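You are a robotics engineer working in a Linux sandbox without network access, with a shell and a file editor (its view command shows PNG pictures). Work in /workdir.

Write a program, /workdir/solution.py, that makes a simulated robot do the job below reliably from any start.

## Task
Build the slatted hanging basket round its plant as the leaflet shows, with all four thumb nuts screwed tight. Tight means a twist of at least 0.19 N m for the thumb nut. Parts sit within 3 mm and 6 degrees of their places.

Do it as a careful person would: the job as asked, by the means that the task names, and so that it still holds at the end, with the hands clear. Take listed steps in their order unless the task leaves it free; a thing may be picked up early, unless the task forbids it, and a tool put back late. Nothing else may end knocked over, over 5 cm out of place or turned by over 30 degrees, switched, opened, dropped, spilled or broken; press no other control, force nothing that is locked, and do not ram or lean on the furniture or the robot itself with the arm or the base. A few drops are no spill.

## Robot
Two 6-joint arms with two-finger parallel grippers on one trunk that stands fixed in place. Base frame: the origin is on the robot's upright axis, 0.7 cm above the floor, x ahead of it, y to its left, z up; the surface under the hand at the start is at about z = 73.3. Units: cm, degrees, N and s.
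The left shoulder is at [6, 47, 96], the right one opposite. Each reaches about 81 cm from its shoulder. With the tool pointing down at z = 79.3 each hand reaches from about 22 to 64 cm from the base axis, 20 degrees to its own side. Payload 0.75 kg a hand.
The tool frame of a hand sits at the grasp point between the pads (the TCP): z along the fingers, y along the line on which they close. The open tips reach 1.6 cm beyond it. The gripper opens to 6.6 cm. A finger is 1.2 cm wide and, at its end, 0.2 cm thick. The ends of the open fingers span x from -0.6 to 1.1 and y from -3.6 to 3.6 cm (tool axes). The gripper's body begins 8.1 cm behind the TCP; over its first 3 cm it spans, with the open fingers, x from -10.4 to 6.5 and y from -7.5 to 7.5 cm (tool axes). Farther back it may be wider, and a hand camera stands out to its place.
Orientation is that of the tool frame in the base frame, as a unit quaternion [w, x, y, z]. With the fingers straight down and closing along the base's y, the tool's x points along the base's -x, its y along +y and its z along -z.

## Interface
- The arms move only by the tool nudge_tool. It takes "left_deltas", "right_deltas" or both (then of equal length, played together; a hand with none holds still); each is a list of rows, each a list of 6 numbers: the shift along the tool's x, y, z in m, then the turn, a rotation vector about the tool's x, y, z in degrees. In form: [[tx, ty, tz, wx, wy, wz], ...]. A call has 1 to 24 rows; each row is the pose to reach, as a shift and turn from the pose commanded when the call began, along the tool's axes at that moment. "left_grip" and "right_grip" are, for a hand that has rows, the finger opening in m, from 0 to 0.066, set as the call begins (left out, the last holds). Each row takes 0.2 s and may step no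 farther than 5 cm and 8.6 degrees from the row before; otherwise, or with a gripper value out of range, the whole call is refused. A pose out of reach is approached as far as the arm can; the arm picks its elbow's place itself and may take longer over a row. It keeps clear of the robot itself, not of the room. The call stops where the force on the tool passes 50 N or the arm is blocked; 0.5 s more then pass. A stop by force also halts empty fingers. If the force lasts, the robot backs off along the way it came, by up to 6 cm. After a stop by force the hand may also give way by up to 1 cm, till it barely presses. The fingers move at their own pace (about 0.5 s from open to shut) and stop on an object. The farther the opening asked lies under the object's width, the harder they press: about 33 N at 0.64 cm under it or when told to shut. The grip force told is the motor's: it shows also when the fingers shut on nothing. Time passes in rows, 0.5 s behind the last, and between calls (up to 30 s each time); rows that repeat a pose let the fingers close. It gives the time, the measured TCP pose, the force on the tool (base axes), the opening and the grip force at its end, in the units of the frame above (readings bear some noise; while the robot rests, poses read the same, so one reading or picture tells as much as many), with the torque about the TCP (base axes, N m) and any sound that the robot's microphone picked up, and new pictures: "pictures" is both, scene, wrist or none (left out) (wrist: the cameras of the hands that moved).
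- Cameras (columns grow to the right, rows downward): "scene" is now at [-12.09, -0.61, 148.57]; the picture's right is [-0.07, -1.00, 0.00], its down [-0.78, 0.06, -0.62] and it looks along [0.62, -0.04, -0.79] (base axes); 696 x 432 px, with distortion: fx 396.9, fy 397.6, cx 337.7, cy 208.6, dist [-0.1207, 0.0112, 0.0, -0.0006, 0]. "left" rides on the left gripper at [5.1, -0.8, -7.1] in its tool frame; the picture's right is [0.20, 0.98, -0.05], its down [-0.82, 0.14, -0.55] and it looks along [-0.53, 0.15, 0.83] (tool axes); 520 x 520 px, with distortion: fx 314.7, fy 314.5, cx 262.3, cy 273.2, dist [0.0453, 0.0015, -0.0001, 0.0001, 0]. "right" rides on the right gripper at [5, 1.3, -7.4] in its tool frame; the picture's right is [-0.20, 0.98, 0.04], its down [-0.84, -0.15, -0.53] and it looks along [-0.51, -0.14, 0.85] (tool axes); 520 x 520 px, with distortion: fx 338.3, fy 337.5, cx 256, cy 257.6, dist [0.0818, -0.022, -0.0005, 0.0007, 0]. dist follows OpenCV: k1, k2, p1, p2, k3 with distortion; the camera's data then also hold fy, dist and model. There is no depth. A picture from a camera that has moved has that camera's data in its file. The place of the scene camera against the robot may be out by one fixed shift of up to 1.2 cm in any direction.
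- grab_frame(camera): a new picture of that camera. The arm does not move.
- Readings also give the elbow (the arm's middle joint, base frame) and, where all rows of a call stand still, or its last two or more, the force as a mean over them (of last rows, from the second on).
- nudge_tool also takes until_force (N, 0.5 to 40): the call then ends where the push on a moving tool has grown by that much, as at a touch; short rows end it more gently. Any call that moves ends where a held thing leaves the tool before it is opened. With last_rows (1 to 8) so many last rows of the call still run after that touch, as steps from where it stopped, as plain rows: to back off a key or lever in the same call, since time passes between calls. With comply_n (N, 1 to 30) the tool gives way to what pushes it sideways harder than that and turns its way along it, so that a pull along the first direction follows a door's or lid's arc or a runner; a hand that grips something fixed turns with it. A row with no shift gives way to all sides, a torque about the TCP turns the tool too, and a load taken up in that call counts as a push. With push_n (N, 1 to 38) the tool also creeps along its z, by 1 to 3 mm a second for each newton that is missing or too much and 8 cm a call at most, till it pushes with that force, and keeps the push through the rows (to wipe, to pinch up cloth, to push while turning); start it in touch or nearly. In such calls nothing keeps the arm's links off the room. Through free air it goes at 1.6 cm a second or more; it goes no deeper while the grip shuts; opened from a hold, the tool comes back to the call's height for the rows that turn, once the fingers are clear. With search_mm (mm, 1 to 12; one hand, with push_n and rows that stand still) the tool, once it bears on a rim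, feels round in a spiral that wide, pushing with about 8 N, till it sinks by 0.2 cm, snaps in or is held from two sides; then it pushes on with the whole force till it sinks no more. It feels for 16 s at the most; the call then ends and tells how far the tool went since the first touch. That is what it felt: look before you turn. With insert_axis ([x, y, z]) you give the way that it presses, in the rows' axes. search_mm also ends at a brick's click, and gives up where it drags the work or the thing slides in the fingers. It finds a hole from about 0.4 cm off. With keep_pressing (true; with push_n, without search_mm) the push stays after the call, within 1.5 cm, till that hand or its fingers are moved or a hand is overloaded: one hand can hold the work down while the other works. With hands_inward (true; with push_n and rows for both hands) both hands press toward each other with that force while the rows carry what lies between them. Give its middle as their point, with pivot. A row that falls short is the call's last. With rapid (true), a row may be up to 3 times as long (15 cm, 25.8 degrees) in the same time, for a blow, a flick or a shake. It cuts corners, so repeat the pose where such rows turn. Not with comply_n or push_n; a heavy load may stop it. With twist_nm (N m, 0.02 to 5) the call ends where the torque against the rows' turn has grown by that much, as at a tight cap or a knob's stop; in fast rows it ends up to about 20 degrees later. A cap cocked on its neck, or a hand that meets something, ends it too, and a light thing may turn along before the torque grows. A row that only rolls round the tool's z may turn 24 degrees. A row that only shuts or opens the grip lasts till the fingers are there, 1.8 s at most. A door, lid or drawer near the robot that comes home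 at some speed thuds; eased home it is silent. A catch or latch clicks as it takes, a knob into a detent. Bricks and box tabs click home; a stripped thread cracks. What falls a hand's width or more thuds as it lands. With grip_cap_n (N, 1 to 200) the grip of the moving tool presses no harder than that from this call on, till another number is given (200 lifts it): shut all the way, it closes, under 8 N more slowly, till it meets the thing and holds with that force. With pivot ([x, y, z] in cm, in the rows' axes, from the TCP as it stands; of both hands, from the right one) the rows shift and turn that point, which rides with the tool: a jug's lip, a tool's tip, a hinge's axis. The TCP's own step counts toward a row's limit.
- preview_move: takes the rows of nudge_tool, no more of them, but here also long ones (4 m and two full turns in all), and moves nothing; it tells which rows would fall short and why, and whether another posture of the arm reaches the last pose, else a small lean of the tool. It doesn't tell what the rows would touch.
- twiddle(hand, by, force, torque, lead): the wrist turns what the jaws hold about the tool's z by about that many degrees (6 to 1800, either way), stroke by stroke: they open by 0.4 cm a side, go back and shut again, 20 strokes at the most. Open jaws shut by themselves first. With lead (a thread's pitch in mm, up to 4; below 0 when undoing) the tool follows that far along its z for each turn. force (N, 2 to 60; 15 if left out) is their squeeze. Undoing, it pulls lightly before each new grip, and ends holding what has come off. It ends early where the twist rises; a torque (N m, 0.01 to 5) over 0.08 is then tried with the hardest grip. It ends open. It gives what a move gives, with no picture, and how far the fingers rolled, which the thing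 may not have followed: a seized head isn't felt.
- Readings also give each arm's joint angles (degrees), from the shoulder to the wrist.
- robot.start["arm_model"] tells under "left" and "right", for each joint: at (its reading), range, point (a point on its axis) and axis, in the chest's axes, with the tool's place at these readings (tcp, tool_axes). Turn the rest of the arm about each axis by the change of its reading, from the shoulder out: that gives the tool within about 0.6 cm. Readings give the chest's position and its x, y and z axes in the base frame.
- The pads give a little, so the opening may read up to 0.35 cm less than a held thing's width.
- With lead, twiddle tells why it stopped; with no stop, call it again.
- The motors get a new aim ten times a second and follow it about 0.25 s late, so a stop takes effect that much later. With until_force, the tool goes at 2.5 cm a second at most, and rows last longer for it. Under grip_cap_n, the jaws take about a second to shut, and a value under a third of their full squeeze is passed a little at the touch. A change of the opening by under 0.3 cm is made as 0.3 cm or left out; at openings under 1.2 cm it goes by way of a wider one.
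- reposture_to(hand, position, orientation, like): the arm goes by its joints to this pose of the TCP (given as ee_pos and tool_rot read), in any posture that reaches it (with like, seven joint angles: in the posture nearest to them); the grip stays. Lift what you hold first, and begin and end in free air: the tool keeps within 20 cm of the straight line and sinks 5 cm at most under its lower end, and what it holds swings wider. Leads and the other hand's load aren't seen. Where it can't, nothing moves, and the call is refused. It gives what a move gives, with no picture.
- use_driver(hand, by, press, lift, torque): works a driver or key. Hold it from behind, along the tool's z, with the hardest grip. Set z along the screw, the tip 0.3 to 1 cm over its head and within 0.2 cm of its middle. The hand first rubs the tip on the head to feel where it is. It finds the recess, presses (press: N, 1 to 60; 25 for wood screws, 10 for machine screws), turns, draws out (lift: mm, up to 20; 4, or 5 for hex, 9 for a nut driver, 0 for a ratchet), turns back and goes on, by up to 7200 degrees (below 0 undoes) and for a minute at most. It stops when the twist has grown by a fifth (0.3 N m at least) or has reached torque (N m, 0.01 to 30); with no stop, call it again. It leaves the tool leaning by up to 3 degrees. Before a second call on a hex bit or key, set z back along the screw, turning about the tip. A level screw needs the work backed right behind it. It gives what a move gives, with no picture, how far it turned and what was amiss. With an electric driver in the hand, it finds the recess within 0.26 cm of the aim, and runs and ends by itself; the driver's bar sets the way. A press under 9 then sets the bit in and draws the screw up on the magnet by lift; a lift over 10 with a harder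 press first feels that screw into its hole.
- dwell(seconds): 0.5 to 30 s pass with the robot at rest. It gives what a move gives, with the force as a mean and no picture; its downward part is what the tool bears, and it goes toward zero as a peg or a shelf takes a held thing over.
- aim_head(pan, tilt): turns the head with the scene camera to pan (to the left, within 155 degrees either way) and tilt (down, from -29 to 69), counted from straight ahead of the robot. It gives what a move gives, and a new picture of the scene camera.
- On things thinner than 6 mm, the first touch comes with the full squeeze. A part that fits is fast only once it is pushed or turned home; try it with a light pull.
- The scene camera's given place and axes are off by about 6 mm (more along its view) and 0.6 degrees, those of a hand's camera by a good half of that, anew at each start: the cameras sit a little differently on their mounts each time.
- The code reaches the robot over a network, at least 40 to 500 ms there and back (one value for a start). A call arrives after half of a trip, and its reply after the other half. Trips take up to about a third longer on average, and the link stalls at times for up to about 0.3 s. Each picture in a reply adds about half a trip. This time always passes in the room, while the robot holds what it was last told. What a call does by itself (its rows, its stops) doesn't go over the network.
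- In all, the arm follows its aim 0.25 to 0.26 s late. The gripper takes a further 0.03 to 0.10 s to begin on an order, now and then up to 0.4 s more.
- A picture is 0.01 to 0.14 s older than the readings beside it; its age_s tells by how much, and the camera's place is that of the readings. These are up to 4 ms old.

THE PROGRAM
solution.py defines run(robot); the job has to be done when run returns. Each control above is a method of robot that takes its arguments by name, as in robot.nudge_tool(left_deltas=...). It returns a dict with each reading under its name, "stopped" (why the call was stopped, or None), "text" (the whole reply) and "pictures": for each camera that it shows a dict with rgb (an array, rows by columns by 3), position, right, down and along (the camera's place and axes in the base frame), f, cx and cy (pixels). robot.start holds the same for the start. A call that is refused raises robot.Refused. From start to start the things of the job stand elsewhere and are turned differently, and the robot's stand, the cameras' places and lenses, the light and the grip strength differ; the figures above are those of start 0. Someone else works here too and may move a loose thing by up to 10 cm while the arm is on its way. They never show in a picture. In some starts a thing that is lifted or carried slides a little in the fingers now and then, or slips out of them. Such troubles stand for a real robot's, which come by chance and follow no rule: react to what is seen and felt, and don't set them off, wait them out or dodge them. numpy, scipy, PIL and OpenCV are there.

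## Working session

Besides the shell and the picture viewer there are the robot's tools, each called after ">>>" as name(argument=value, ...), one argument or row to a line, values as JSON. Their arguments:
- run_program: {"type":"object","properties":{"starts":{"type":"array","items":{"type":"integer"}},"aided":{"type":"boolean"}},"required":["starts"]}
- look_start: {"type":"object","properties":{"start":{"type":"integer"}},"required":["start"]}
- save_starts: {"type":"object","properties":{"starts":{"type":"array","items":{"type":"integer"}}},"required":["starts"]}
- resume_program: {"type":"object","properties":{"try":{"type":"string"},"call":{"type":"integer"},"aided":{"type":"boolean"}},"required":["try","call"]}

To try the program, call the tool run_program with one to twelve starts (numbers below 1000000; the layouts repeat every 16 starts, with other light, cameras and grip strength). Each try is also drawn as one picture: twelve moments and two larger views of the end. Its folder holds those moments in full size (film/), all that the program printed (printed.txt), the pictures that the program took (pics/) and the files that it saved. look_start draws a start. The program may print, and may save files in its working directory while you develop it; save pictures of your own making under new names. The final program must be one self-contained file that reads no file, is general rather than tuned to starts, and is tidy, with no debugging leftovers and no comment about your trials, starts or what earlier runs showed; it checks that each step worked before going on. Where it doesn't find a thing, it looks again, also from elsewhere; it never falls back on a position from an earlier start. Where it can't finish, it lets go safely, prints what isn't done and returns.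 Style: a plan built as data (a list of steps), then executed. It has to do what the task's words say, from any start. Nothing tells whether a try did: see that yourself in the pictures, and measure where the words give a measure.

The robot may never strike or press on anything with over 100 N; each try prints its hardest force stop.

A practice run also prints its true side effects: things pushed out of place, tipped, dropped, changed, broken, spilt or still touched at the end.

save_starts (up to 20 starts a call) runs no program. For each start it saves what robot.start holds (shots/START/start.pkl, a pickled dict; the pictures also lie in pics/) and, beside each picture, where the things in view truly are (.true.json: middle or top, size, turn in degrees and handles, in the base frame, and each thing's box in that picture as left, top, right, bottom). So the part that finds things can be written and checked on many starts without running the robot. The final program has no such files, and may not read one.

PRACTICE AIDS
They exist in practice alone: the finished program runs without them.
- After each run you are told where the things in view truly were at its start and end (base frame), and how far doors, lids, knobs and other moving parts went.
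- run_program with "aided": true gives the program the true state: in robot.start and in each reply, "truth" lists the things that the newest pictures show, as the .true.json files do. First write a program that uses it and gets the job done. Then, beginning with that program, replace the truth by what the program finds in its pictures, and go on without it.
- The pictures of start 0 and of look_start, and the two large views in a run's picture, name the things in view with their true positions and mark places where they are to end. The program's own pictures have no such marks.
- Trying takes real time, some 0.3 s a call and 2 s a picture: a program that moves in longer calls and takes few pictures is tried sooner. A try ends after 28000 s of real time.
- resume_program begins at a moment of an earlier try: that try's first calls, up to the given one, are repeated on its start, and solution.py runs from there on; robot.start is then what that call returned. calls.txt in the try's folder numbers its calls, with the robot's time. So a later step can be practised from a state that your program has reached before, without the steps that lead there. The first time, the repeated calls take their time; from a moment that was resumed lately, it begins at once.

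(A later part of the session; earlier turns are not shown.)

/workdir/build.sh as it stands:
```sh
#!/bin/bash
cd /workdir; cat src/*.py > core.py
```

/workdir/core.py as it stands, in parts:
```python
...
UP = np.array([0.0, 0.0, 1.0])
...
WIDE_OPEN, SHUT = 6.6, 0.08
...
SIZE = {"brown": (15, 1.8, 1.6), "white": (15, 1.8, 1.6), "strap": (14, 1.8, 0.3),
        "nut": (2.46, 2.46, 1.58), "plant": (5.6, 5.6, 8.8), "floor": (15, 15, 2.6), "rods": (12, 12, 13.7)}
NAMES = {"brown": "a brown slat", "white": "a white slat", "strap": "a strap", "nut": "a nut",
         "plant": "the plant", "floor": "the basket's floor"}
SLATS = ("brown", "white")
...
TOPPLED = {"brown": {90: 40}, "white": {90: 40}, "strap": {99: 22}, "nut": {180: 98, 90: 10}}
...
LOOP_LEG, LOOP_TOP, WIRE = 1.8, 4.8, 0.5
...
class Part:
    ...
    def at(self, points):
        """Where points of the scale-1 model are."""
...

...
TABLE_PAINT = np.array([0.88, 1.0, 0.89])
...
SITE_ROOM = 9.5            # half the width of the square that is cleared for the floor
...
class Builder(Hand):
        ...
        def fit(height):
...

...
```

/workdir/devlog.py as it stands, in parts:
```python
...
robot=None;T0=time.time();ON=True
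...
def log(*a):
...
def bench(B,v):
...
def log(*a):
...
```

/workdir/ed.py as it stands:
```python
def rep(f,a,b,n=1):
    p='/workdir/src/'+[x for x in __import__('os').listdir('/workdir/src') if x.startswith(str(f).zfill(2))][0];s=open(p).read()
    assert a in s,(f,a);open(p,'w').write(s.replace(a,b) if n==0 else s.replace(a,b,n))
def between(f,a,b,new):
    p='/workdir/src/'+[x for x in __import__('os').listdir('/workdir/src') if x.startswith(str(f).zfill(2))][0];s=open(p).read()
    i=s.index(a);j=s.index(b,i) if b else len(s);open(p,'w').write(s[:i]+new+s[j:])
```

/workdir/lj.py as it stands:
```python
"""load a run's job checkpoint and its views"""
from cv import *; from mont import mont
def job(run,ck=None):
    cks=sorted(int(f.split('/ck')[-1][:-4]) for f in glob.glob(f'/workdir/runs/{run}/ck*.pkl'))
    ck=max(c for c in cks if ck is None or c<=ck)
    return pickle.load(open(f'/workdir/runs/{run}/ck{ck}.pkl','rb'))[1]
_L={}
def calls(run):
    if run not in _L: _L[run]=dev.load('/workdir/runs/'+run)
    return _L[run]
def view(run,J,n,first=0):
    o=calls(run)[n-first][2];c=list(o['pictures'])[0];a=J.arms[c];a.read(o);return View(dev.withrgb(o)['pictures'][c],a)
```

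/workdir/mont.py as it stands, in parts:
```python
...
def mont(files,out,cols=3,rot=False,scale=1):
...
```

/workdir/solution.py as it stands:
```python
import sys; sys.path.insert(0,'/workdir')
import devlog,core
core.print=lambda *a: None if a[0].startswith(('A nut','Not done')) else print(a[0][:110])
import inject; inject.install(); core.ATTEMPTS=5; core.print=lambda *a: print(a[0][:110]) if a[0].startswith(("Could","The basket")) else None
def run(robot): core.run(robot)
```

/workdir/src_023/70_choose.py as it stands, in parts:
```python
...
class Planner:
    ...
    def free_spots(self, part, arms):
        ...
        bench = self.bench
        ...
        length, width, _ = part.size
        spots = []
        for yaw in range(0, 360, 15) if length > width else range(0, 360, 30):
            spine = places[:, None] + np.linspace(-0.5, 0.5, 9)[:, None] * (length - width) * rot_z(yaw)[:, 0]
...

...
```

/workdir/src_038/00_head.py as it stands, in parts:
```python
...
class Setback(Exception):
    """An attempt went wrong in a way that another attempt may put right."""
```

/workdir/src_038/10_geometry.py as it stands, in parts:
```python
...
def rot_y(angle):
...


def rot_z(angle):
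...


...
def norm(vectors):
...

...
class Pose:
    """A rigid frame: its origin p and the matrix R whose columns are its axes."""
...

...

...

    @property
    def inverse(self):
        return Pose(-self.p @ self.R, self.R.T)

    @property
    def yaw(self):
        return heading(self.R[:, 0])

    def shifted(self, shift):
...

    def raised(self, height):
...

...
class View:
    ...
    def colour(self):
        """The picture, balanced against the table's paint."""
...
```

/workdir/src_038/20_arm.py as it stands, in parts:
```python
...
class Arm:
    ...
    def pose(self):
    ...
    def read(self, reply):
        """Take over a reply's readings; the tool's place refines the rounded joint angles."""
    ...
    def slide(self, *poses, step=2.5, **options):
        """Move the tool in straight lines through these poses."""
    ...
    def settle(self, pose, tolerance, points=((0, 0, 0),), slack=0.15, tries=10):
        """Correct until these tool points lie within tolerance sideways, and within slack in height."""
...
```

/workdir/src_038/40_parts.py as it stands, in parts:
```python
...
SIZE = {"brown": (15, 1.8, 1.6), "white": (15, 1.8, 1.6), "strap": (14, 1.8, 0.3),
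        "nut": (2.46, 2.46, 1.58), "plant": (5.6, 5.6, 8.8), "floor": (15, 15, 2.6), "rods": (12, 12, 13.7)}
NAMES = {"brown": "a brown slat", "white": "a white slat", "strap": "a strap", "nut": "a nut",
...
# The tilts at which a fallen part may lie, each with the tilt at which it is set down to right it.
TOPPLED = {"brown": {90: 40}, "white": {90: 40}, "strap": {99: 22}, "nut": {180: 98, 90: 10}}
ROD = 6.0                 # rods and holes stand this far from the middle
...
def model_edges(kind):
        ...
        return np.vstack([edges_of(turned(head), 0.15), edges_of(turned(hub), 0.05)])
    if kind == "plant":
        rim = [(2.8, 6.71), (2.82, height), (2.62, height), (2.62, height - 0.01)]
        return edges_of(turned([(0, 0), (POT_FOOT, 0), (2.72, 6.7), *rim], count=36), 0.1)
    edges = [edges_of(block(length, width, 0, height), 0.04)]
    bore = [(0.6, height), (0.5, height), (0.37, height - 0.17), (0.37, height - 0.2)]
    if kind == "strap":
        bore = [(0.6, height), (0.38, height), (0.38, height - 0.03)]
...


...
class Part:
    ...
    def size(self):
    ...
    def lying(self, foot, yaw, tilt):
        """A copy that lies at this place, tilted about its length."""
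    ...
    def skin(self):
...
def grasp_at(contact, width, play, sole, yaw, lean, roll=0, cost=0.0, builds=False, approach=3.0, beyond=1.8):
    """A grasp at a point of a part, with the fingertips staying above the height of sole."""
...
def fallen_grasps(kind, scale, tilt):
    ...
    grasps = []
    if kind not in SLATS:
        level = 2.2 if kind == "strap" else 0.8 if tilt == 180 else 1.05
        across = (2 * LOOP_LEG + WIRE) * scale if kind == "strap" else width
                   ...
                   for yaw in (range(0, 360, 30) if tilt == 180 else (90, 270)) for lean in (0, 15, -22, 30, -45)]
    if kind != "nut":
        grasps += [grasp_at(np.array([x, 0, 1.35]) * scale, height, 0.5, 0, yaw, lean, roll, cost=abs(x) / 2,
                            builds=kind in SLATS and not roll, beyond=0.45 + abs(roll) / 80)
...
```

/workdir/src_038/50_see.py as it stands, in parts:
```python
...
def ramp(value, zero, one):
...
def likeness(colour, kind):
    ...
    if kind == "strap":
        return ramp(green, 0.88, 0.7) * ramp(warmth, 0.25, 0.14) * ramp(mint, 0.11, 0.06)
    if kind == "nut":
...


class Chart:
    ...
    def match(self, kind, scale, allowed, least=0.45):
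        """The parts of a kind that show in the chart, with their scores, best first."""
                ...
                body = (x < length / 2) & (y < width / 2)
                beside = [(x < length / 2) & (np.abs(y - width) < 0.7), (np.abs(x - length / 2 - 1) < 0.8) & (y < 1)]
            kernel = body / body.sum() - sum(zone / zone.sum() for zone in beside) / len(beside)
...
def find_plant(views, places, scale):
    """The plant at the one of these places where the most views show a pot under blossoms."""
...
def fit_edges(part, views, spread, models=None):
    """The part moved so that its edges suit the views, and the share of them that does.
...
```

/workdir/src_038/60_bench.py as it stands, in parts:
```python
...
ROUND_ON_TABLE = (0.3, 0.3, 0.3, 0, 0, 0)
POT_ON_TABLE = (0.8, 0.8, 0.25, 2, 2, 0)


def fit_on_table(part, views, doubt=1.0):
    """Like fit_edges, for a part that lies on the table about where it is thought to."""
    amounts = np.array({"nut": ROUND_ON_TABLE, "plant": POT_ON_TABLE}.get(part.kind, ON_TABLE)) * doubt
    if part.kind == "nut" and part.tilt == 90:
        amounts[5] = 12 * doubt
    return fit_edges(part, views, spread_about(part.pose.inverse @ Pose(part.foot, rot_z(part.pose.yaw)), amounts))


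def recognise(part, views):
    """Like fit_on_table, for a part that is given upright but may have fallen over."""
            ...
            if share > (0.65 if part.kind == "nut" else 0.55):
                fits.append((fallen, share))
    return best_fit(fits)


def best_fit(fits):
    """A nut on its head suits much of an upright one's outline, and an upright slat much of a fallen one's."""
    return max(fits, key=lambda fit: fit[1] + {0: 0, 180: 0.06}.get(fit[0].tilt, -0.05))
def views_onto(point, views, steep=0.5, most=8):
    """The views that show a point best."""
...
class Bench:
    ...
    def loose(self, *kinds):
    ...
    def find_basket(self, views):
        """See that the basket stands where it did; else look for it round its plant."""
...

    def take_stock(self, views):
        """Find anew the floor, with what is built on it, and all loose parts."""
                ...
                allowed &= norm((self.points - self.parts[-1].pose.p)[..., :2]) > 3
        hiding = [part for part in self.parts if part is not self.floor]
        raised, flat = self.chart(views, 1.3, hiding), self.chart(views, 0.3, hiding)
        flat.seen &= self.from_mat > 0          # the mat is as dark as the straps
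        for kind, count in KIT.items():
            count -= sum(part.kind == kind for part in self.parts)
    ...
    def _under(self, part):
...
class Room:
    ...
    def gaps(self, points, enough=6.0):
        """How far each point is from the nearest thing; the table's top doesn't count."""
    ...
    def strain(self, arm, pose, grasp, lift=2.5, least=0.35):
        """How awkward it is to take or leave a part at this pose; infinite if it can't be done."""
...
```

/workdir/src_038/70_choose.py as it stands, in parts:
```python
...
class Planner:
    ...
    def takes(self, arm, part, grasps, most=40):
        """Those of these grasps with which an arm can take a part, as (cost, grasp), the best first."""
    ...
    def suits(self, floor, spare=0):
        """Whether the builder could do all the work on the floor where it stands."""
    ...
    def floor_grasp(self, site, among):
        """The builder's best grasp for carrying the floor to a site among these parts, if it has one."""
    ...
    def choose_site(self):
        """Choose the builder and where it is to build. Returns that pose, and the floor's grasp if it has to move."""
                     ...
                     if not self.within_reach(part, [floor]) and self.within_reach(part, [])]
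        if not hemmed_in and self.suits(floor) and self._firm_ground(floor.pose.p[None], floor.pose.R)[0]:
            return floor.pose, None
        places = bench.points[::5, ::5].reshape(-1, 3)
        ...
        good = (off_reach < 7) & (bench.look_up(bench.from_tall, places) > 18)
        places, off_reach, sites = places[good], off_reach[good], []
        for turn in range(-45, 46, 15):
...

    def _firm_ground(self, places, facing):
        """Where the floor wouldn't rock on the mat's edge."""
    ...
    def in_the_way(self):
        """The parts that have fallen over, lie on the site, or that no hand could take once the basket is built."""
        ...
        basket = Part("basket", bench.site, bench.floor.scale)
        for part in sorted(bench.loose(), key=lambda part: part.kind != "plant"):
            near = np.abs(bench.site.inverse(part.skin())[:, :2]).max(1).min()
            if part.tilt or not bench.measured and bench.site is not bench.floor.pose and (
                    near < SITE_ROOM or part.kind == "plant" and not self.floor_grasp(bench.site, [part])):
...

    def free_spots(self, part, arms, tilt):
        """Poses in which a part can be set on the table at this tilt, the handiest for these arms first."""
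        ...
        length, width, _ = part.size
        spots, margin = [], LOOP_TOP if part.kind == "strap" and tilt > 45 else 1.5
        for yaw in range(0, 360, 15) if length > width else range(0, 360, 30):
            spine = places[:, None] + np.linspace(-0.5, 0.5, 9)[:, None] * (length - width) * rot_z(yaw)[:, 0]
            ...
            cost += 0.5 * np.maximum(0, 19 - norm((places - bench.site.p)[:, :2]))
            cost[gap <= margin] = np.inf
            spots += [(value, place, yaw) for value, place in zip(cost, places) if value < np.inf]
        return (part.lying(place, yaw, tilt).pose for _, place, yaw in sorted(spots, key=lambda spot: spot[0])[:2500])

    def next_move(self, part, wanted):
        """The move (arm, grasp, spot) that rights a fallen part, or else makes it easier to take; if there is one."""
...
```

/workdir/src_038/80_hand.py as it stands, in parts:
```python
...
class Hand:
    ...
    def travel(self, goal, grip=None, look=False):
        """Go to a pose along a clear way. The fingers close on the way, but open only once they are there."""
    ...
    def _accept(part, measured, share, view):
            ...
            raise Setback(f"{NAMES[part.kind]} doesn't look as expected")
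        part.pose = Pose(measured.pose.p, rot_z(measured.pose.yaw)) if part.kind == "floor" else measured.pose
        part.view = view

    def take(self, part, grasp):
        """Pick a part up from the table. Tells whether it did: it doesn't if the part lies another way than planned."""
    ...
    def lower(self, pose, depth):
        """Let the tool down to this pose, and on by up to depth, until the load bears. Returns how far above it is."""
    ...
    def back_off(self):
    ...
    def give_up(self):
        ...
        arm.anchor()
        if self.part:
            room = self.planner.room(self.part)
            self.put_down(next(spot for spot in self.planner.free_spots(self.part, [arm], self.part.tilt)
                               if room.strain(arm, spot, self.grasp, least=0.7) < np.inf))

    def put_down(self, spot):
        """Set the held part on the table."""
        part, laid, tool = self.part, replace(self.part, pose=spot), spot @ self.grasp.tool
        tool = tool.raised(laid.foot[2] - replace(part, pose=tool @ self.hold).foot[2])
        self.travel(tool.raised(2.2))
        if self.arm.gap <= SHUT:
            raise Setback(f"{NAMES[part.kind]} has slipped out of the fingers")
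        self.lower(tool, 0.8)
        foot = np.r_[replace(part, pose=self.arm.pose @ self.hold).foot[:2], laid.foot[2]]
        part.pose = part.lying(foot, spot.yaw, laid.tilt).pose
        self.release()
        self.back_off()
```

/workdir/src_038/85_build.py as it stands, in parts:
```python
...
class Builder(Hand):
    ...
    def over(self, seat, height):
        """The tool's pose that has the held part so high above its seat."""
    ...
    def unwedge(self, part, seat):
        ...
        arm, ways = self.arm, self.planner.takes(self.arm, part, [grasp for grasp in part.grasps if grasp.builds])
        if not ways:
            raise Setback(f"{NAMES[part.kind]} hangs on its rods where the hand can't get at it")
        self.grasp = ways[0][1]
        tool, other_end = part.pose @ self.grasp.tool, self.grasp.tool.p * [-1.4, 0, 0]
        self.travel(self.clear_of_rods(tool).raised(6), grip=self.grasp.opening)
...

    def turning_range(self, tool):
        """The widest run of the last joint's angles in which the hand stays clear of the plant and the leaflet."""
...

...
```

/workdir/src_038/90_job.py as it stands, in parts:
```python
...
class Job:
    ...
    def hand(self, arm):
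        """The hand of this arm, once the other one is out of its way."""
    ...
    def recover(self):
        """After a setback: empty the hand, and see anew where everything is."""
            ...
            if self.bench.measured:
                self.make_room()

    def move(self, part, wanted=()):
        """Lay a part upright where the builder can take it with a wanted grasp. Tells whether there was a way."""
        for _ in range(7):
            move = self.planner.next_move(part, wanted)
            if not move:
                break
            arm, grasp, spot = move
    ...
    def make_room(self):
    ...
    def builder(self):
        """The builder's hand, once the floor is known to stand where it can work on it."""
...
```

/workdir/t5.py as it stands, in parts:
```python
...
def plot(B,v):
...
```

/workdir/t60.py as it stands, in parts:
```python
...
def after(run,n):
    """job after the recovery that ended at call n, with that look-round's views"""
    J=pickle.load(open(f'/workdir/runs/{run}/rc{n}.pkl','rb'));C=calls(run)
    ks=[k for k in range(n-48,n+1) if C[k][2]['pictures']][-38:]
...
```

```bash
cd /workdir && cat > /tmp/e1.py <<'E'
import sys; sys.path.insert(0,'/workdir')
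from ed import *
# straps
rep(50,"return ramp(green, 0.88, 0.7) * ramp(warmth, 0.25, 0.14) * ramp(mint, 0.11, 0.06)",
 "grey = np.maximum(ramp(green, 0.88, 0.7) * ramp(mint, 0.11, 0.06), ramp(green, 0.62, 0.48))\n        return grey * ramp(warmth, 0.25, 0.14)")
rep(60,"        flat.seen &= self.from_mat > 0          # the mat is as dark as the straps\n",
"""        # The mat is as dark as the straps: on it, they show only as lighter than their own shadows.
        plain = flat.colour[..., 1] < 1.1 * ndimage.grey_opening(flat.colour[..., 1], 9)
        flat.colour[plain & (self.from_mat < 0.3)] = TABLE_PAINT
""")
# plant
rep(40,'"plant": (5.6, 5.6, 8.8), "floor": (15, 15, 2.6), "rods": (12, 12, 13.7)}',
 '"plant": (5.6, 5.6, 8.8), "floor": (15, 15, 2.6), "rods": (12, 12, 13.7),\n        "pot": (8.8, 5.0, 2.6)}     # as it lies on its side, up to its axis')
rep(40,'"nut": {180: 98, 90: 10}}','"nut": {180: 98, 90: 10}, "plant": {85: 0}}')
rep(40,"""    if kind not in SLATS:
        level = 2.2""","""    if kind == "plant":
        grasps += [grasp_at(part.at(UP * 5.3), 5.25 * scale, 0.8, 0.5, yaw, lean,
                            builds=(yaw, lean) == (270, -35), approach=5, beyond=1.2)
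                   for yaw in (90, 270) for lean in (0, 15, -18, 30, -35)]
    if kind in ("strap", "nut"):
        level = 2.2""")
rep(40,'    if kind != "nut":\n        grasps += [grasp_at(np.array([x, 0, 1.35])','    if kind in ("strap", *SLATS):\n        grasps += [grasp_at(np.array([x, 0, 1.35])')
rep(60,"""    if part.kind == "nut" and part.tilt == 90:
        amounts[5] = 12 * doubt""","""    if not amounts[5] and 0 < part.tilt < 180:
        amounts[5] = 12 * doubt""")
between(60,"    def take_stock(self, views):","        hiding = [part for part",'''    def find_floor(self, views):
        """The bare floor, which stands on the table or may have fallen onto another part."""
        chart = self.chart(views, SIZE["floor"][2])
        found = [one for scale in (0.94, 1.0, 1.06) for one in chart.match("floor", scale, self.open, 0.35)]
        if not found:
            raise Setback("the basket's floor is nowhere to be seen")
        floor = max(found, key=lambda one: one[0])[1]
        near = views_onto(floor.pose.p, views)
        level, share = fit_edges(floor, near, (0.5, 0.5, 0.4, 1, 1, 2, 0.04))
        propped, other_share = fit_propped(replace(floor, scale=self.floor.scale), near) if self.floor else (None, 0)
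        return propped if other_share > share + 0.1 else level

    def find_loose_plant(self, views, allowed):
        """The plant, which stands on the table or may have fallen over."""
        plant = find_plant(views, self.points[::3, ::3][allowed[::3, ::3]], self.floor.scale)
        fits = [fit_on_table(plant, views_onto(plant.at(UP * 4), views, 0.3))] if plant else []
        if not fits or fits[0][1] < 0.55:
            for _, pot in self.chart(views, SIZE["pot"][2]).match("pot", self.floor.scale, allowed)[:3]:
                fits += [fit_on_table(replace(pot, kind="plant").lying(pot.pose.p, pot.pose.yaw + yaw, tilt),
                                      views_onto(pot.pose.p, views, most=5))
                         for yaw in (-90, 90) for tilt in TOPPLED["plant"]]
        dev.log("plant", [(part.tilt, round(share, 2)) for part, share in fits])  # DEV
        plant, share = best_fit(fits) if fits else (None, 0)
        if share < 0.3:
            raise Setback("the plant is nowhere to be seen")
        return plant

    def take_stock(self, views):
        """Find anew the floor, with what is built on it, and all loose parts."""
        self.parts = [part for part in self.parts if part.built]
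        if self.parts:
            self.find_basket(views)
        else:
            self.floor, self.measured = self.find_floor(views), False
        self.parts.append(self.floor)
        scale, allowed = self.floor.scale, self.open & ~self._under(self.floor)
        if not any(part.kind == "plant" for part in self.parts):
            self.parts.append(self.find_loose_plant(views, allowed))
            allowed &= norm((self.points - self.parts[-1].foot)[..., :2]) > 3
''')
rep(60,'''def recognise(part, views):''','''def fit_propped(part, views):
    """Like fit_edges, for a part that is given on the table but may rest on another one."""
    return max((fit_edges(replace(part, pose=part.pose.raised(height)), views, PROPPED) for height in (0.8, 1.6)),
               key=lambda fit: fit[1])


def recognise(part, views):''')
rep(60,"POT_ON_TABLE = (0.8, 0.8, 0.25, 2, 2, 0)\n","POT_ON_TABLE = (0.8, 0.8, 0.25, 2, 2, 0)\nPROPPED = (0.5, 0.5, 0.5, 4, 6, 3, 0)\n")
rep(60,"""                fits.append((fallen, share))
    return best_fit(fits)""","""                fits.append((fallen, share))
    if part.kind != "nut" and best_fit(fits)[1] < 0.65:
        propped, share = fit_propped(part, views)
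        dev.log("propped?", part.kind, best_fit(fits)[1], share, propped.pose.p - part.pose.p, propped.pose.R[2])  # DEV
        fits += [(propped, share)] * (share > max(0.62, best_fit(fits)[1] + 0.12))
    return best_fit(fits)""")
# hand
between(80,"        if self.part:\n            room = self.planner.room(self.part)","        foot = np.r_[replace(part, pose=self.arm.pose",'''        if self.part:
            part, room, spot = self.part, self.planner.room(self.part), self.part.pose
            if norm(arm.pose.p - spot(self.grasp.tool.p)) > 8:
                spot = next((other for other in self.planner.free_spots(part, [arm], part.tilt)
                             if room.strain(arm, other, self.grasp, least=0.7) < np.inf), spot)
            self.put_down(spot, sag=0.35 * part.size[2])

    def put_down(self, spot, sag=0.0):
        """Set the held part on the table. It may hang lower in the fingers than is known, by up to sag."""
        part, laid, tool = self.part, replace(self.part, pose=spot), spot @ self.grasp.tool
        self.hold = self.hold.shifted(-sag * tool.R[2])
        tool = tool.raised(laid.foot[2] - replace(part, pose=tool @ self.hold).foot[2])
        self.travel(tool.raised(2.2))
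        if self.arm.gap <= SHUT:
            raise Setback(f"{NAMES[part.kind]} has slipped out of the fingers")
        self.lower(tool, 0.8 + sag)
''')
rep(80,'''        part.pose = Pose(measured.pose.p, rot_z(measured.pose.yaw)) if part.kind == "floor" else measured.pose
''','''        level = part.kind == "floor" and not measured.propped
        part.pose = Pose(measured.pose.p, rot_z(measured.pose.yaw)) if level else measured.pose
''')
rep(40,'''    @property
    def foot(self):''','''    @property
    def propped(self):
        return self.pose.R[2, 2] < np.cos(np.radians(3))

    @property
    def foot(self):''')
rep(70,"""        if not hemmed_in and self.suits(floor) and self._firm_ground(floor.pose.p[None], floor.pose.R)[0]:
            return floor.pose, None""","""        firm = not floor.propped and self._firm_ground(floor.pose.p[None], floor.pose.R)[0]
        if firm and not hemmed_in and self.suits(floor):
            return floor.pose, None""")
rep(70,"""        places, off_reach, sites = places[good]""","""        if floor.propped:
            good &= norm(places - floor.pose.p) > 2.5 * SITE_ROOM
        places, off_reach, sites = places[good]""")
rep(90,"""        self.make_room()
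        if grasp:
            self.hand(planner.builder).take(bench.floor, planner.floor_grasp(bench.site, bench.loose()) or grasp)
            self.hand(planner.builder).put_down(bench.site)
""","""        self.make_room()
        if grasp:
            self.hand(planner.builder).take(bench.floor, planner.floor_grasp(bench.site, bench.loose()) or grasp)
            covered_something = bench.floor.propped
            self.hand(planner.builder).put_down(bench.site)
            if covered_something:
                self.recover()
""")
# low hanging slat
rep(85,"""        if not ways:
            raise Setback(f"{NAMES[part.kind]} hangs on its rods where the hand can't get at it")
        self.grasp = ways[0][1]
        tool, other_end""","""        if not ways:
            return self.push_down(part)
        self.grasp = ways[0][1]
        tool, other_end""")
rep(85,'''    def turning_range(self, tool):''','''    def push_down(self, part):
        """Press with the shut fingertips on the higher end of a part that hangs too low to be gripped."""
        arm, end = self.arm, np.sign(part.pose.R[2, 0]) * part.scale
        pokes = [grasp_at(np.array([end * x, 0, part.size[2] + 0.7]), 0, 0, -1, yaw, lean, cost=-x, beyond=0)
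                 for x in (4.5, 3.5, 2.5) for lean in (20, 30, 40, 50) for yaw in range(0, 360, 15)]
        ways = self.planner.takes(arm, part, pokes)
        if not ways:
            raise Setback(f"{NAMES[part.kind]} hangs on its rods where the hand can't get at it")
        self.grasp = ways[0][1]
        tool = part.pose @ self.grasp.tool
        self.travel(tool @ Pose([0, 0, -self.grasp.approach]), grip=0)
        arm.slide(tool, step=0.8, hold=1)
        arm.settle(tool, 0.15, slack=0.3, tries=4)
        self.lower(tool.raised(-0.7), 4)
        arm.slide(tool, step=0.8, learn=False)
        self.back_off()

    def turning_range(self, tool):''')
E
python /tmp/e1.py && ./build.sh && cat > t62.py <<'E'
from t60 import *
import time
o=[]
for a in sys.argv[1:]:
    run,n=a.split(':');n=int(n);J,V=after(run,n);B=J.bench;old=''.join(p.kind[0] for p in B.parts);t=time.time()
    try: B.take_stock(V)
    except Setback as e: print(e)
    print(a,old,'->',''.join(p.kind[0] for p in B.parts),[(p.kind,p.tilt,p.foot.round(1).tolist()) for p in B.parts if not p.built and (p.propped or p.kind=='strap')],round(time.time()-t))
    o.append(t5.plot(B,V))
mont(o,'tmp/m.jpg',2,scale=1.2)
E
python t62.py 038_start177:835 038_start177:712 038_start185:768 038_start186:308 038_start183:105 038_start178:204
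```

```text
[0] find basket 1 0.77 [-0.01  0.02  0.02] 0.03
[0] margin strap [ 54.3 -36.7] 0.41 0.68 99
[0] propped? strap 0.34 0.36 [-0.26 -0.42  1.23] [-0.02  0.04  1.  ]
[0] propped? strap 0.38 0.45 [0.44 0.23 2.04] [ 0.04 -0.02  1.  ]
[0] propped? strap 0.3 0.29 [-0.15  0.51  0.64] [-0.04 -0.01  1.  ]
038_start177:835 pbbbbwwbbbwwbsfnnnn -> pbbbbwwbbbwwbsfsnnnn [('strap', 99, [54.8, -36.4, 73.8])] 7
[0] find basket 1 0.8 [-0.    0.01 -0.05] 0.14
[0] propped? strap 0.59 0.43 [-0.68 -0.37  0.3 ] [ 0.06 -0.05  1.  ]
[0] propped? strap 0.36 0.38 [-0.5   0.21  0.86] [0.06 0.03 1.  ]
[0] propped? strap 0.37 0.35 [-0.31 -0.11  1.18] [ 0.01 -0.03  1.  ]
[0] propped? strap 0.3 0.3 [-0.33 -0.04  1.99] [-0.06  0.02  1.  ]
038_start177:712 pbbbbwwbbbwwbfsnnnn -> pbbbbwwbbbwwbfssnnnn [('strap', 0, [60.4, -19.4, 73.6]), ('strap', 99, [54.1, -39.3, 73.9])] 7
[0] find basket 1 0.77 [-0.04  0.01  0.02] -0.11
[0] propped? strap 0.6 0.6 [ 0.1  -0.12  0.27] [ 0.01 -0.01  1.  ]
[0] propped? strap 0.36 0.31 [0.25 0.4  0.87] [0.07 0.06 1.  ]
[0] propped? strap 0.37 0.34 [-0.35 -0.02  0.25] [ 0.   -0.01  1.  ]
038_start185:768 pbbbbbbbbwwwwsfnnnn -> pbbbbbbbbwwwwsfsnnnn [('strap', 0, [50.5, -4.7, 74.6])] 6
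[0] plant [(85, 0.43), (85, 0.37), (85, 0.25), (85, 0.23), (85, 0.16), (85, 0.18)]
[0] margin brown [ 55.8 -41.8] 0.82 0.8 90
[0] propped? brown 0.38 0.4 [0.09 0.24 1.15] [-0.08  0.01  1.  ]
[0] propped? brown 0.23 0.21 [-0.01  0.12  1.23] [-0.02 -0.01  1.  ]
[0] propped? brown 0.29 0.22 [0.08 0.05 0.35] [ 0.08 -0.04  1.  ]
[0] propped? white 0.16 0.17 [-0.2  -0.24  1.76] [-0.01 -0.    1.  ]
[0] propped? white 0.33 0.34 [-0.11  0.42  0.27] [ 0.01 -0.02  1.  ]
[0] propped? white 0.28 0.26 [ 0.03 -0.07  0.65] [-0.08 -0.01  1.  ]
[0] propped? strap 0.27 0.27 [-0.51 -0.33  1.13] [-0.03 -0.03  1.  ]
[0] propped? strap 0.35 0.31 [-0.11 -0.02  1.17] [0.04 0.05 1.  ]
[0] propped? strap 0.32 0.59 [ 0.38 -1.59  1.16] [-0.01 -0.04  1.  ]
038_start186:308 fbbbbbbbbwwwwssnnnn -> fpbbbbbbbbwwwwssnnnn [('plant', 85, [53.2, -15.8, 74.3]), ('strap', 0, [55.7, 22.1, 73.9]), ('strap', 0, [60.3, -23.6, 73.8])] 18
[0] plant [(85, 0.81), (85, 0.47), (85, 0.35), (85, 0.27), (85, 0.18), (85, 0.24)]
[0] propped? brown 0.48 0.67 [-1.65 -0.13  1.16] [ 0.   -0.08  1.  ]
[0] propped? brown 0.39 0.44 [0.06 0.06 1.17] [-0.12  0.04  0.99]
[0] propped? brown 0.35 0.35 [0.08 0.22 0.6 ] [ 0.04 -0.03  1.  ]
[0] propped? white 0.37 0.47 [0.65 0.2  1.28] [ 0.13 -0.    0.99]
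[0] propped? strap 0.36 0.42 [0.25 0.29 0.37] [0.07 0.02 1.  ]
[0] propped? strap 0.36 0.38 [ 0.04 -0.08  1.51] [-0.11 -0.01  0.99]
038_start183:105 fbbbbbbbbwwwwssnnnn -> fpbbbbbbbbwwwwssnnnn [('plant', 85, [39.1, -35.6, 74.5]), ('strap', 0, [56.1, 19.9, 74.5]), ('strap', 0, [52.3, -25.3, 74.4])] 16
[0] plant [(0, 0.74)]
[0] propped? brown 0.2 0.23 [-0.34  0.33  0.33] [-0.03 -0.    1.  ]
[0] propped? brown 0.24 0.27 [ 0.24 -0.31  0.67] [ 0.07 -0.01  1.  ]
[0] propped? brown 0.23 0.21 [-0.03  0.24  1.68] [-0.09  0.01  1.  ]
[0] propped? white 0.19 0.3 [ 0.17 -0.1   1.46] [0.07 0.04 1.  ]
[0] propped? white 0.19 0.26 [0.08 0.03 1.71] [-0.05  0.04  1.  ]
[0] propped? white 0.22 0.32 [0.02 0.12 2.02] [ 0.02 -0.01  1.  ]
[0] propped? strap 0.34 0.43 [ 0.94 -0.51  1.53] [-0.03  0.01  1.  ]
[0] propped? strap 0.31 0.3 [ 0.02 -0.38  0.84] [0.04 0.02 1.  ]
[0] propped? strap 0.25 0.27 [-0.04  0.41  0.59] [-0.06  0.03  1.  ]
038_start178:204 fpbbbbbbbwwwwssnnnn -> fpbbbbbbbwwwwssnnnn [('floor', 0, [39.8, 22.7, 73.1]), ('strap', 0, [56.9, -29.7, 73.0]), ('strap', 0, [63.1, 31.6, 72.8])] 16
```

View /workdir/tmp/m.jpg

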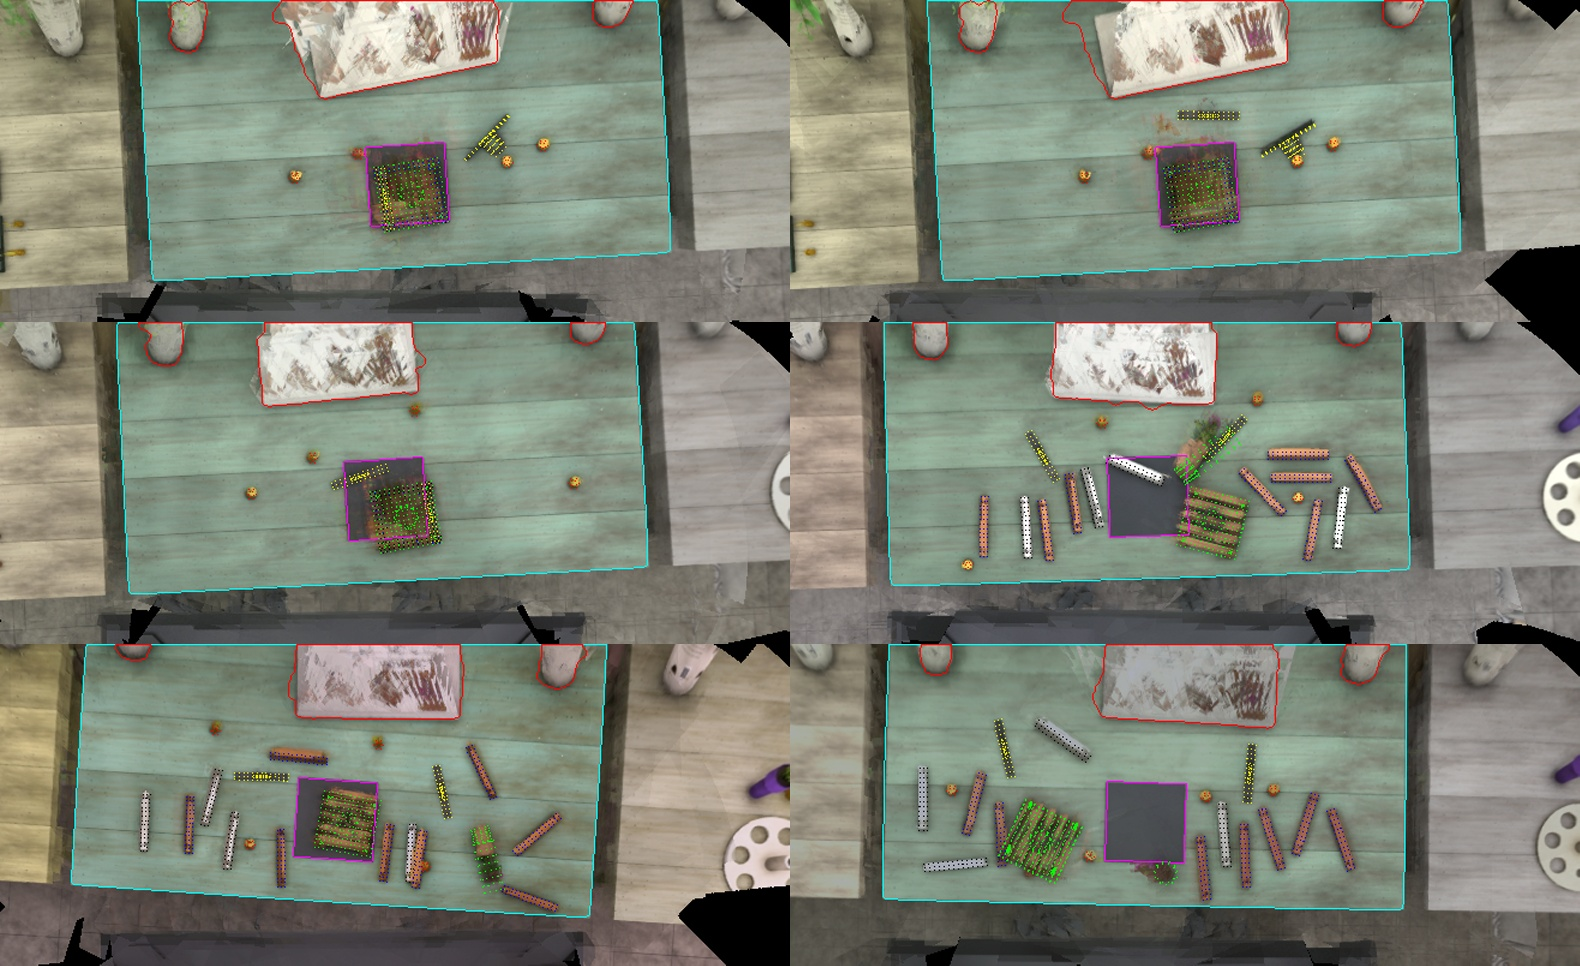

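```bash
cd /workdir && cat > /tmp/e2.py <<'E'
import sys; sys.path.insert(0,'/workdir')
from ed import *
rep(50,"""                beside = [(x < length / 2) & (np.abs(y - width) < 0.7), (np.abs(x - length / 2 - 1) < 0.8) & (y < 1)]""",
"""                beside = [(x < length / 2) & (np.abs(y - width / 2 - 0.9) < 0.7),
                          (np.abs(x - length / 2 - 1) < 0.8) & (y < 1)]""")
rep(70,"""        spots, margin = [], LOOP_TOP if part.kind == "strap" and tilt > 45 else 1.5\n""","        spots = []\n")
rep(70,"cost[gap <= margin]","cost[gap <= 1.5]")
rep(70,"""        return (part.lying(place, yaw, tilt).pose for _, place, yaw in sorted(spots, key=lambda spot: spot[0])[:2500])""",
"""        laid = (part.lying(place, yaw, tilt) for _, place, yaw in sorted(spots, key=lambda spot: spot[0])[:2500])
        return (there.pose for there in laid if room.gaps(there.skin()).min() > 1)""")
E
python /tmp/e2.py; cat > mkres.py <<'E'
"""mkres.py run:call:last ... : stub that resumes from whichever of these moments it is started at"""
from t60 import *
import re
T={}
for a in sys.argv[1:]:
    run,n,last=a.split(':');n=int(n);d=f'/workdir/runs/{run}'
    if os.path.exists(f'{d}/rc{n}.pkl'):
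        k=[int(m[1]) for m in re.findall(r'\[(\d+)\] === STEP (\d+)',open(d+'/log.txt').read()) if int(m[0])<n][-1]
        devlog.ON=False;J,V=after(run,n);J.bench.take_stock(V);J.planner.misses=[]
        print(a,'step',k,[(p.kind,p.tilt,p.foot.round(1).tolist(),round(p.pose.yaw)) for p in J.bench.parts if not p.built and p.propped])
        pickle.dump((k,J),open(f'{d}/ck{n}.pkl','wb'))
    T[tuple(calls(run)[n][2]['left_ee_pos'])+tuple(calls(run)[n][2]['right_ee_pos'])+(calls(run)[n][2]['clock'],)]=(run,n,int(last))
open('solution.py','w').write(f"""import sys; sys.path.insert(0,'/workdir')
import devlog,core,numpy as np
core.print=lambda *a: None if a[0].startswith(('A nut','Not done')) else print(a[0][:110])
T={T}
def run(robot):
    s=robot.start;x=np.r_[s['left_ee_pos'],s['right_ee_pos'],s['clock']]
    r,n,devlog.LAST=T[min(T,key=lambda k:np.abs(x-k).sum())];devlog.RESUME=(r,n);print(r,n)
    core.run(robot)
""")
E
./build.sh; python mkres.py 038_start177:835:18 038_start185:768:18 038_start186:308:3 038_start183:105:3 038_start178:204:2 038_start187:335:7; cat solution.py | cut -c1-200
```

```text
038_start177:835:18 step 17 [('strap', 99, [54.8, -36.4, 73.8], -45)]
038_start185:768:18 step 17 []
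038_start186:308:3 step 2 [('plant', 85, [55.3, -17.3, 74.2], 103)]
038_start183:105:3 step 1 [('plant', 85, [39.1, -35.6, 74.5], -77)]
038_start178:204:2 step 1 [('floor', 0, [39.8, 22.7, 73.1], 154)]
038_start187:335:7 step 5 []
import sys; sys.path.insert(0,'/workdir')
import devlog,core,numpy as np
core.print=lambda *a: None if a[0].startswith(('A nut','Not done')) else print(a[0][:110])
T={(29.83, 61.66, 103.27, 29.92, -62.01, 103.55, 1933.5): ('038_start177', 835, 18), (29.87, 60.92, 103.95, 29.61, -60.39, 104.1, 1628.0): ('038_start185', 768, 18), (29.35, 60.7, 104.32, 29.78, -61.0
def run(robot):
    s=robot.start;x=np.r_[s['left_ee_pos'],s['right_ee_pos'],s['clock']]
    r,n,devlog.LAST=T[min(T,key=lambda k:np.abs(x-k).sum())];devlog.RESUME=(r,n);print(r,n)
    core.run(robot)
```

```bash
cd /workdir && cat > t63.py <<'E'
from lj import *
import time
for a in sys.argv[1:]:
    run,n=a.split(':');J=job(run,int(n));B=J.bench;P=J.planner;t=time.time()
    if not any(p.built for p in B.parts):
        B.site,g=P.choose_site();print(a,'site',P.builder.side,B.floor.pose.p,B.site.p,g and g.cost)
    for p in P.in_the_way():
        for _ in range(7):
            m=P.next_move(p,())
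            print(a,p.kind,p.tilt,p.foot,m and (m[0].side,m[1].builds,m[2].p,round(m[2].yaw),round(m[2].R[2,2],2)),round(time.time()-t))
            if not m: break
            q=replace(p,pose=m[2]);p.pose=p.lying(q.foot,m[2].yaw,q.tilt).pose
            if not p.tilt: break
E
python t63.py 038_start177:835 038_start185:768 038_start186:308 038_start183:105 038_start178:204
python - <<'E'
import sys; sys.path.insert(0,'/workdir')
from lj import *
J=job('038_start187',335);B=J.bench;P=J.planner
p=[q for q in B.parts if q.built][-1]
for tilt in (-4,4):
    m=replace(p,pose=p.pose.raised(.6)@Pose(R=rot_y(tilt)));end=np.sign(m.pose.R[2,0])*m.scale
    pokes = [grasp_at(np.array([end * x, 0, m.size[2] + 0.7]), 0, 0, -1, yaw, lean, cost=-x, beyond=0) for x in (4.5, 3.5, 2.5) for lean in (20, 30, 40, 50) for yaw in range(0, 360, 15)]
    w=P.takes(P.builder,m,pokes);print(len(w),[(round(c,2),g.tool(UP*1.6),g.tool.R[:,2]) for c,g in w[:2]])
E
```

```text
038_start177:835 strap 99 [ 54.81 -36.45  73.8 ] ('right', True, array([ 48.63, -34.65,  74.12]), -150, np.float64(0.93)) 0
038_start186:308 site right [ 38.98 -20.47  74.22] [ 38.98 -20.47  74.22] None
038_start186:308 plant 85 [ 55.32 -17.32  74.15] ('right', False, array([ 53.62, -65.37,  76.56]), 150, np.float64(0.09)) 0
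038_start186:308 plant 85 [ 55.8  -61.6   74.17] ('right', True, array([ 54.  , -61.6 ,  74.17]), 150, np.float64(1.0)) 1
038_start183:105 site right [44.23 -1.63 74.75] [ 37.5  -16.    74.59] 0.26666666666666666
038_start183:105 plant 85 [ 39.1  -35.65  74.52] ('right', False, array([ 54.  , -47.48,  76.88]), -120, np.float64(0.09)) 2
038_start183:105 plant 85 [ 50.4  -45.4   74.59] ('right', True, array([ 50.4 , -47.2 ,  74.59]), -150, np.float64(1.0)) 2
038_start183:105 brown 0 [ 36.95 -11.47  74.6 ] ('right', True, array([ 46.8 , -32.8 ,  74.59]), -165, np.float64(1.0)) 2
038_start183:105 brown 0 [ 35.3  -19.69  74.53] ('right', False, array([ 48.6 , -58.  ,  74.59]), 180, np.float64(1.0)) 3
038_start183:105 white 0 [ 36.93 -17.59  74.54] ('right', False, array([ 45.  , -40.  ,  74.59]), -15, np.float64(1.0)) 3
038_start183:105 nut 0 [ 33.54 -21.17  74.73] ('right', True, array([ 57.6 , -41.8 ,  74.59]), 0, np.float64(1.0)) 5
038_start178:204 site left [39.64 22.75 74.2 ] [48.   45.5  73.17] 0.0
038_start178:204 brown 0 [49.12 39.13 73.13] ('left', False, array([30.6 ,  8.6 , 73.17]), 90, np.float64(1.0)) 3
038_start178:204 white 0 [50.32 51.91 73.19] ('left', False, array([50.4 , 15.8 , 73.17]), 60, np.float64(1.0)) 3
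038_start178:204 nut 0 [52.56 44.7  73.03] ('left', True, array([37.8 ,  3.2 , 73.17]), 0, np.float64(1.0)) 6
33 [(np.float64(-2.5), array([4.87, 0.  , 2.43]), array([ 0.25,  0.43, -0.87])), (np.float64(-2.41), array([4.87, 0.  , 2.43]), array([ 0.32,  0.56, -0.77]))]
33 [(np.float64(-2.5), array([-4.87,  0.  ,  2.43]), array([-0.25,  0.43, -0.87])), (np.float64(-2.42), array([-4.87,  0.  ,  2.43]), array([-0.32,  0.56, -0.77]))]
```

```bash
cd /workdir && python - <<'E'
import sys; sys.path.insert(0,'/workdir')
from ed import *
rep(70,'key=lambda part: part.kind != "plant"):','key=lambda part: -part.skin()[:, 2].max()):')
rep(70,'if part.tilt or not bench.measured and','if part.propped or not bench.measured and')
rep(40,'''    def propped(self):
''','''    def propped(self):
        """Whether it isn't level, be it fallen over or resting on something."""
''')
import re,glob
for f in glob.glob('src/*.py'):
    s=open(f).read();open(f,'w').write(s.replace('.propped','.askew').replace('def propped','def askew'))
E
sed -i 's/\.propped/.askew/g' mkres.py t62.py; ./build.sh; grep -n "askew" src/*.py | cut -c1-150
```

```text
src/40_parts.py:109:    def askew(self):
src/70_choose.py:113:        firm = not floor.askew and self._firm_ground(floor.pose.p[None], floor.pose.R)[0]
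src/70_choose.py:119:        if floor.askew:
src/70_choose.py:149:            if part.askew or not bench.measured and bench.site is not bench.floor.pose and (
src/80_hand.py:60:        level = part.kind == "floor" and not measured.askew
src/85_build.py:172:        """Bring one end of a part that hangs askew on its rods level with the other, so that it slides on."""
src/90_job.py:82:            covered_something = bench.floor.askew
```

>>> resume_program(
  try="038_start183",
  call=105,
)

```text
start 183: the program ran to its end; ended at 657 s after 153 calls; force stops 0; side effects: none; picture: runs/039_start183/film.png
truly, at the start (base frame, cm): slatted basket floor middle [43.5, -2.3, 81.1], turned 172.0 degrees; potted calibrachoa middle [30.7, -5.2, 82.4], turned -4.0 degrees; brown slat middle [43.7, 37.8, 75.1], turned -1.0 degrees; brown slat middle [36.4, -11.8, 75.1], turned -8.0 degrees; brown slat middle [28.2, -41.2, 75.1], turned 70.0 degrees; brown slat middle [32.6, -24.1, 75.1], turned 148.0 degrees; white slat middle [39.7, 27.5, 75.1], turned 172.0 degrees; white slat middle [36.3, -17.6, 75.1], turned 177.0 degrees; white slat middle [44.2, 48.9, 75.1], turned 177.0 degrees; white slat middle [50.5, 32.2, 75.1], turned 165.0 degrees; brown slat middle [35.2, 15.0, 75.1], turned -179.0 degrees; brown slat middle [56.5, -35.2, 75.1], turned 25.0 degrees; brown slat middle [60.1, 10.5, 75.1], turned -96.0 degrees; brown slat middle [40.9, -49.0, 75.1], turned 130.0 degrees; hanger strap middle [55.6, 19.8, 76.6], turned -92.0 degrees; hanger strap middle [51.7, -25.3, 76.6], turned 13.0 degrees
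truly, at the end (base frame, cm): slatted basket floor middle [44.5, -32.5, 80.9], turned 170.0 degrees; potted calibrachoa middle [44.5, -32.4, 84.9], turned -18.0 degrees; brown slat middle [43.7, 37.8, 75.1], turned -1.0 degrees; brown slat middle [36.4, -11.5, 75.1], turned -8.0 degrees; brown slat middle [24.9, -47.1, 75.1], turned 70.0 degrees; brown slat middle [34.7, -19.7, 75.1], turned 172.0 degrees; white slat middle [39.7, 27.5, 75.1], turned 172.0 degrees; white slat middle [36.3, -17.6, 75.1], turned 176.0 degrees; white slat middle [44.2, 48.9, 75.1], turned 177.0 degrees; white slat middle [50.5, 32.2, 75.1], turned 165.0 degrees; brown slat middle [35.2, 15.0, 75.1], turned -179.0 degrees; brown slat middle [57.0, -45.5, 75.1], turned -90.0 degrees; brown slat middle [60.1, 10.5, 75.1], turned -96.0 degrees; brown slat middle [40.9, -49.0, 75.1], turned 130.0 degrees; hanger strap middle [55.6, 19.8, 76.6], turned -92.0 degrees; hanger strap middle [47.9, -58.0, 76.6], turned 15.0 degrees
038_start183 105
Setback: there is no clear way for the right arm.
Setback: there is no clear way for the right arm.
Setback: there is no clear way for the right arm.
The basket is built round its plant, with all four nuts tight.
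```

>>> resume_program(
  try="038_start187",
  call=335,
)

```text
start 187: the program ran to its end; ended at 1206 s after 139 calls; force stops 0; side effects: none; picture: runs/040_start187/film.png
truly, at the start (base frame, cm): slatted basket floor middle [42.1, -6.8, 82.4], turned 0.0 degrees; potted calibrachoa middle [38.8, -20.2, 84.1], turned -85.0 degrees; brown slat middle [54.2, -3.9, 75.8], turned 91.0 degrees; brown slat middle [40.7, -43.3, 75.6], turned 19.0 degrees; brown slat middle [61.4, 21.2, 75.6], turned 67.0 degrees; brown slat middle [39.5, -25.3, 75.6], turned 1.0 degrees; white slat middle [41.7, 9.6, 75.6], turned 22.0 degrees; white slat middle [44.4, -34.1, 75.6], turned 0.0 degrees; white slat middle [39.1, 25.5, 75.6], turned 2.0 degrees; white slat middle [40.8, -58.0, 75.6], turned -2.0 degrees; brown slat middle [38.4, 17.5, 75.6], turned -176.0 degrees; brown slat middle [63.8, -28.2, 75.6], turned -41.0 degrees; brown slat middle [44.4, 29.9, 75.6], turned -2.0 degrees; brown slat middle [40.8, -51.5, 75.6], turned 13.0 degrees; hanger strap middle [65.1, -6.9, 77.4], turned -59.0 degrees; hanger strap middle [60.0, -46.3, 77.4], turned -62.0 degrees
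truly, at the end (base frame, cm): slatted basket floor middle [45.7, -39.0, 82.2], turned 1.0 degrees; potted calibrachoa middle [45.8, -39.0, 86.8], turned -132.0 degrees; brown slat middle [49.1, -9.3, 75.8], turned 94.0 degrees; brown slat middle [52.2, -38.9, 80.2], turned 91.0 degrees; brown slat middle [61.4, 21.2, 75.6], turned 67.0 degrees; brown slat middle [45.7, -45.6, 78.5], turned 1.0 degrees; white slat middle [41.7, 9.6, 75.6], turned 22.0 degrees; white slat middle [44.1, -69.6, 75.6], turned 0.0 degrees; white slat middle [39.1, 25.5, 75.6], turned 2.0 degrees; white slat middle [40.8, -58.0, 75.6], turned -2.0 degrees; brown slat middle [38.4, 17.5, 75.6], turned -176.0 degrees; brown slat middle [45.6, -32.5, 78.5], turned 1.0 degrees; brown slat middle [44.4, 29.9, 75.6], turned -2.0 degrees; brown slat middle [40.8, -51.5, 75.6], turned 13.0 degrees; hanger strap middle [65.1, -6.9, 77.4], turned -59.0 degrees; hanger strap middle [60.0, -46.3, 77.4], turned -62.0 degrees
038_start187 335
Setback: a brown slat doesn't look as expected.
Setback: the right arm was stopped: stopped in row 6 (right hand): the held thing left the tool; the commanded
The basket is built round its plant, with all four nuts tight.
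```

>>> resume_program(
  try="038_start178",
  call=204,
)

```text
start 178: the program ran to its end; ended at 804 s after 126 calls; force stops 0; side effects: none; picture: runs/041_start178/film.png
truly, at the start (base frame, cm): slatted basket floor middle [55.6, 0.6, 80.8], turned -23.0 degrees; potted calibrachoa middle [32.6, -8.4, 82.3], turned 142.0 degrees; brown slat middle [42.0, 31.9, 74.3], turned -171.0 degrees; brown slat middle [33.8, -17.9, 74.3], turned 6.0 degrees; brown slat middle [44.8, -43.2, 74.3], turned -18.0 degrees; brown slat middle [33.6, 8.9, 74.3], turned -129.0 degrees; white slat middle [42.1, -23.1, 74.3], turned 4.0 degrees; white slat middle [36.7, 20.7, 74.3], turned 3.0 degrees; white slat middle [65.5, 17.4, 74.3], turned -125.0 degrees; white slat middle [34.3, 43.8, 74.3], turned 95.0 degrees; brown slat middle [38.4, 25.2, 74.3], turned 3.0 degrees; brown slat middle [41.1, -34.8, 74.3], turned 18.0 degrees; brown slat middle [37.0, -28.2, 74.3], turned -178.0 degrees; brown slat middle [40.9, -52.1, 74.3], turned -161.0 degrees; hanger strap middle [63.5, 31.8, 76.0], turned -166.0 degrees; hanger strap middle [57.5, -29.3, 76.0], turned -5.0 degrees
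truly, at the end (base frame, cm): slatted basket floor middle [48.3, 45.6, 80.6], turned 64.0 degrees; potted calibrachoa middle [32.6, -8.4, 82.3], turned 142.0 degrees; brown slat middle [41.9, 32.7, 74.3], turned -177.0 degrees; brown slat middle [33.8, -17.9, 74.3], turned 6.0 degrees; brown slat middle [44.8, -43.2, 74.3], turned -18.0 degrees; brown slat middle [50.9, 15.8, 74.3], turned -120.0 degrees; white slat middle [42.1, -23.1, 74.3], turned 4.0 degrees; white slat middle [31.3, 8.6, 74.3], turned -89.0 degrees; white slat middle [65.5, 17.4, 74.3], turned -125.0 degrees; white slat middle [34.3, 43.8, 74.3], turned 95.0 degrees; brown slat middle [39.2, 26.1, 74.3], turned 4.0 degrees; brown slat middle [41.1, -34.8, 74.3], turned 18.0 degrees; brown slat middle [37.0, -28.2, 74.3], turned -178.0 degrees; brown slat middle [40.9, -52.1, 74.3], turned -161.0 degrees; hanger strap middle [63.5, 31.8, 76.0], turned -166.0 degrees; hanger strap middle [57.5, -29.3, 76.0], turned -5.0 degrees
038_start178 204
The basket is built round its plant, with all four nuts tight.
```

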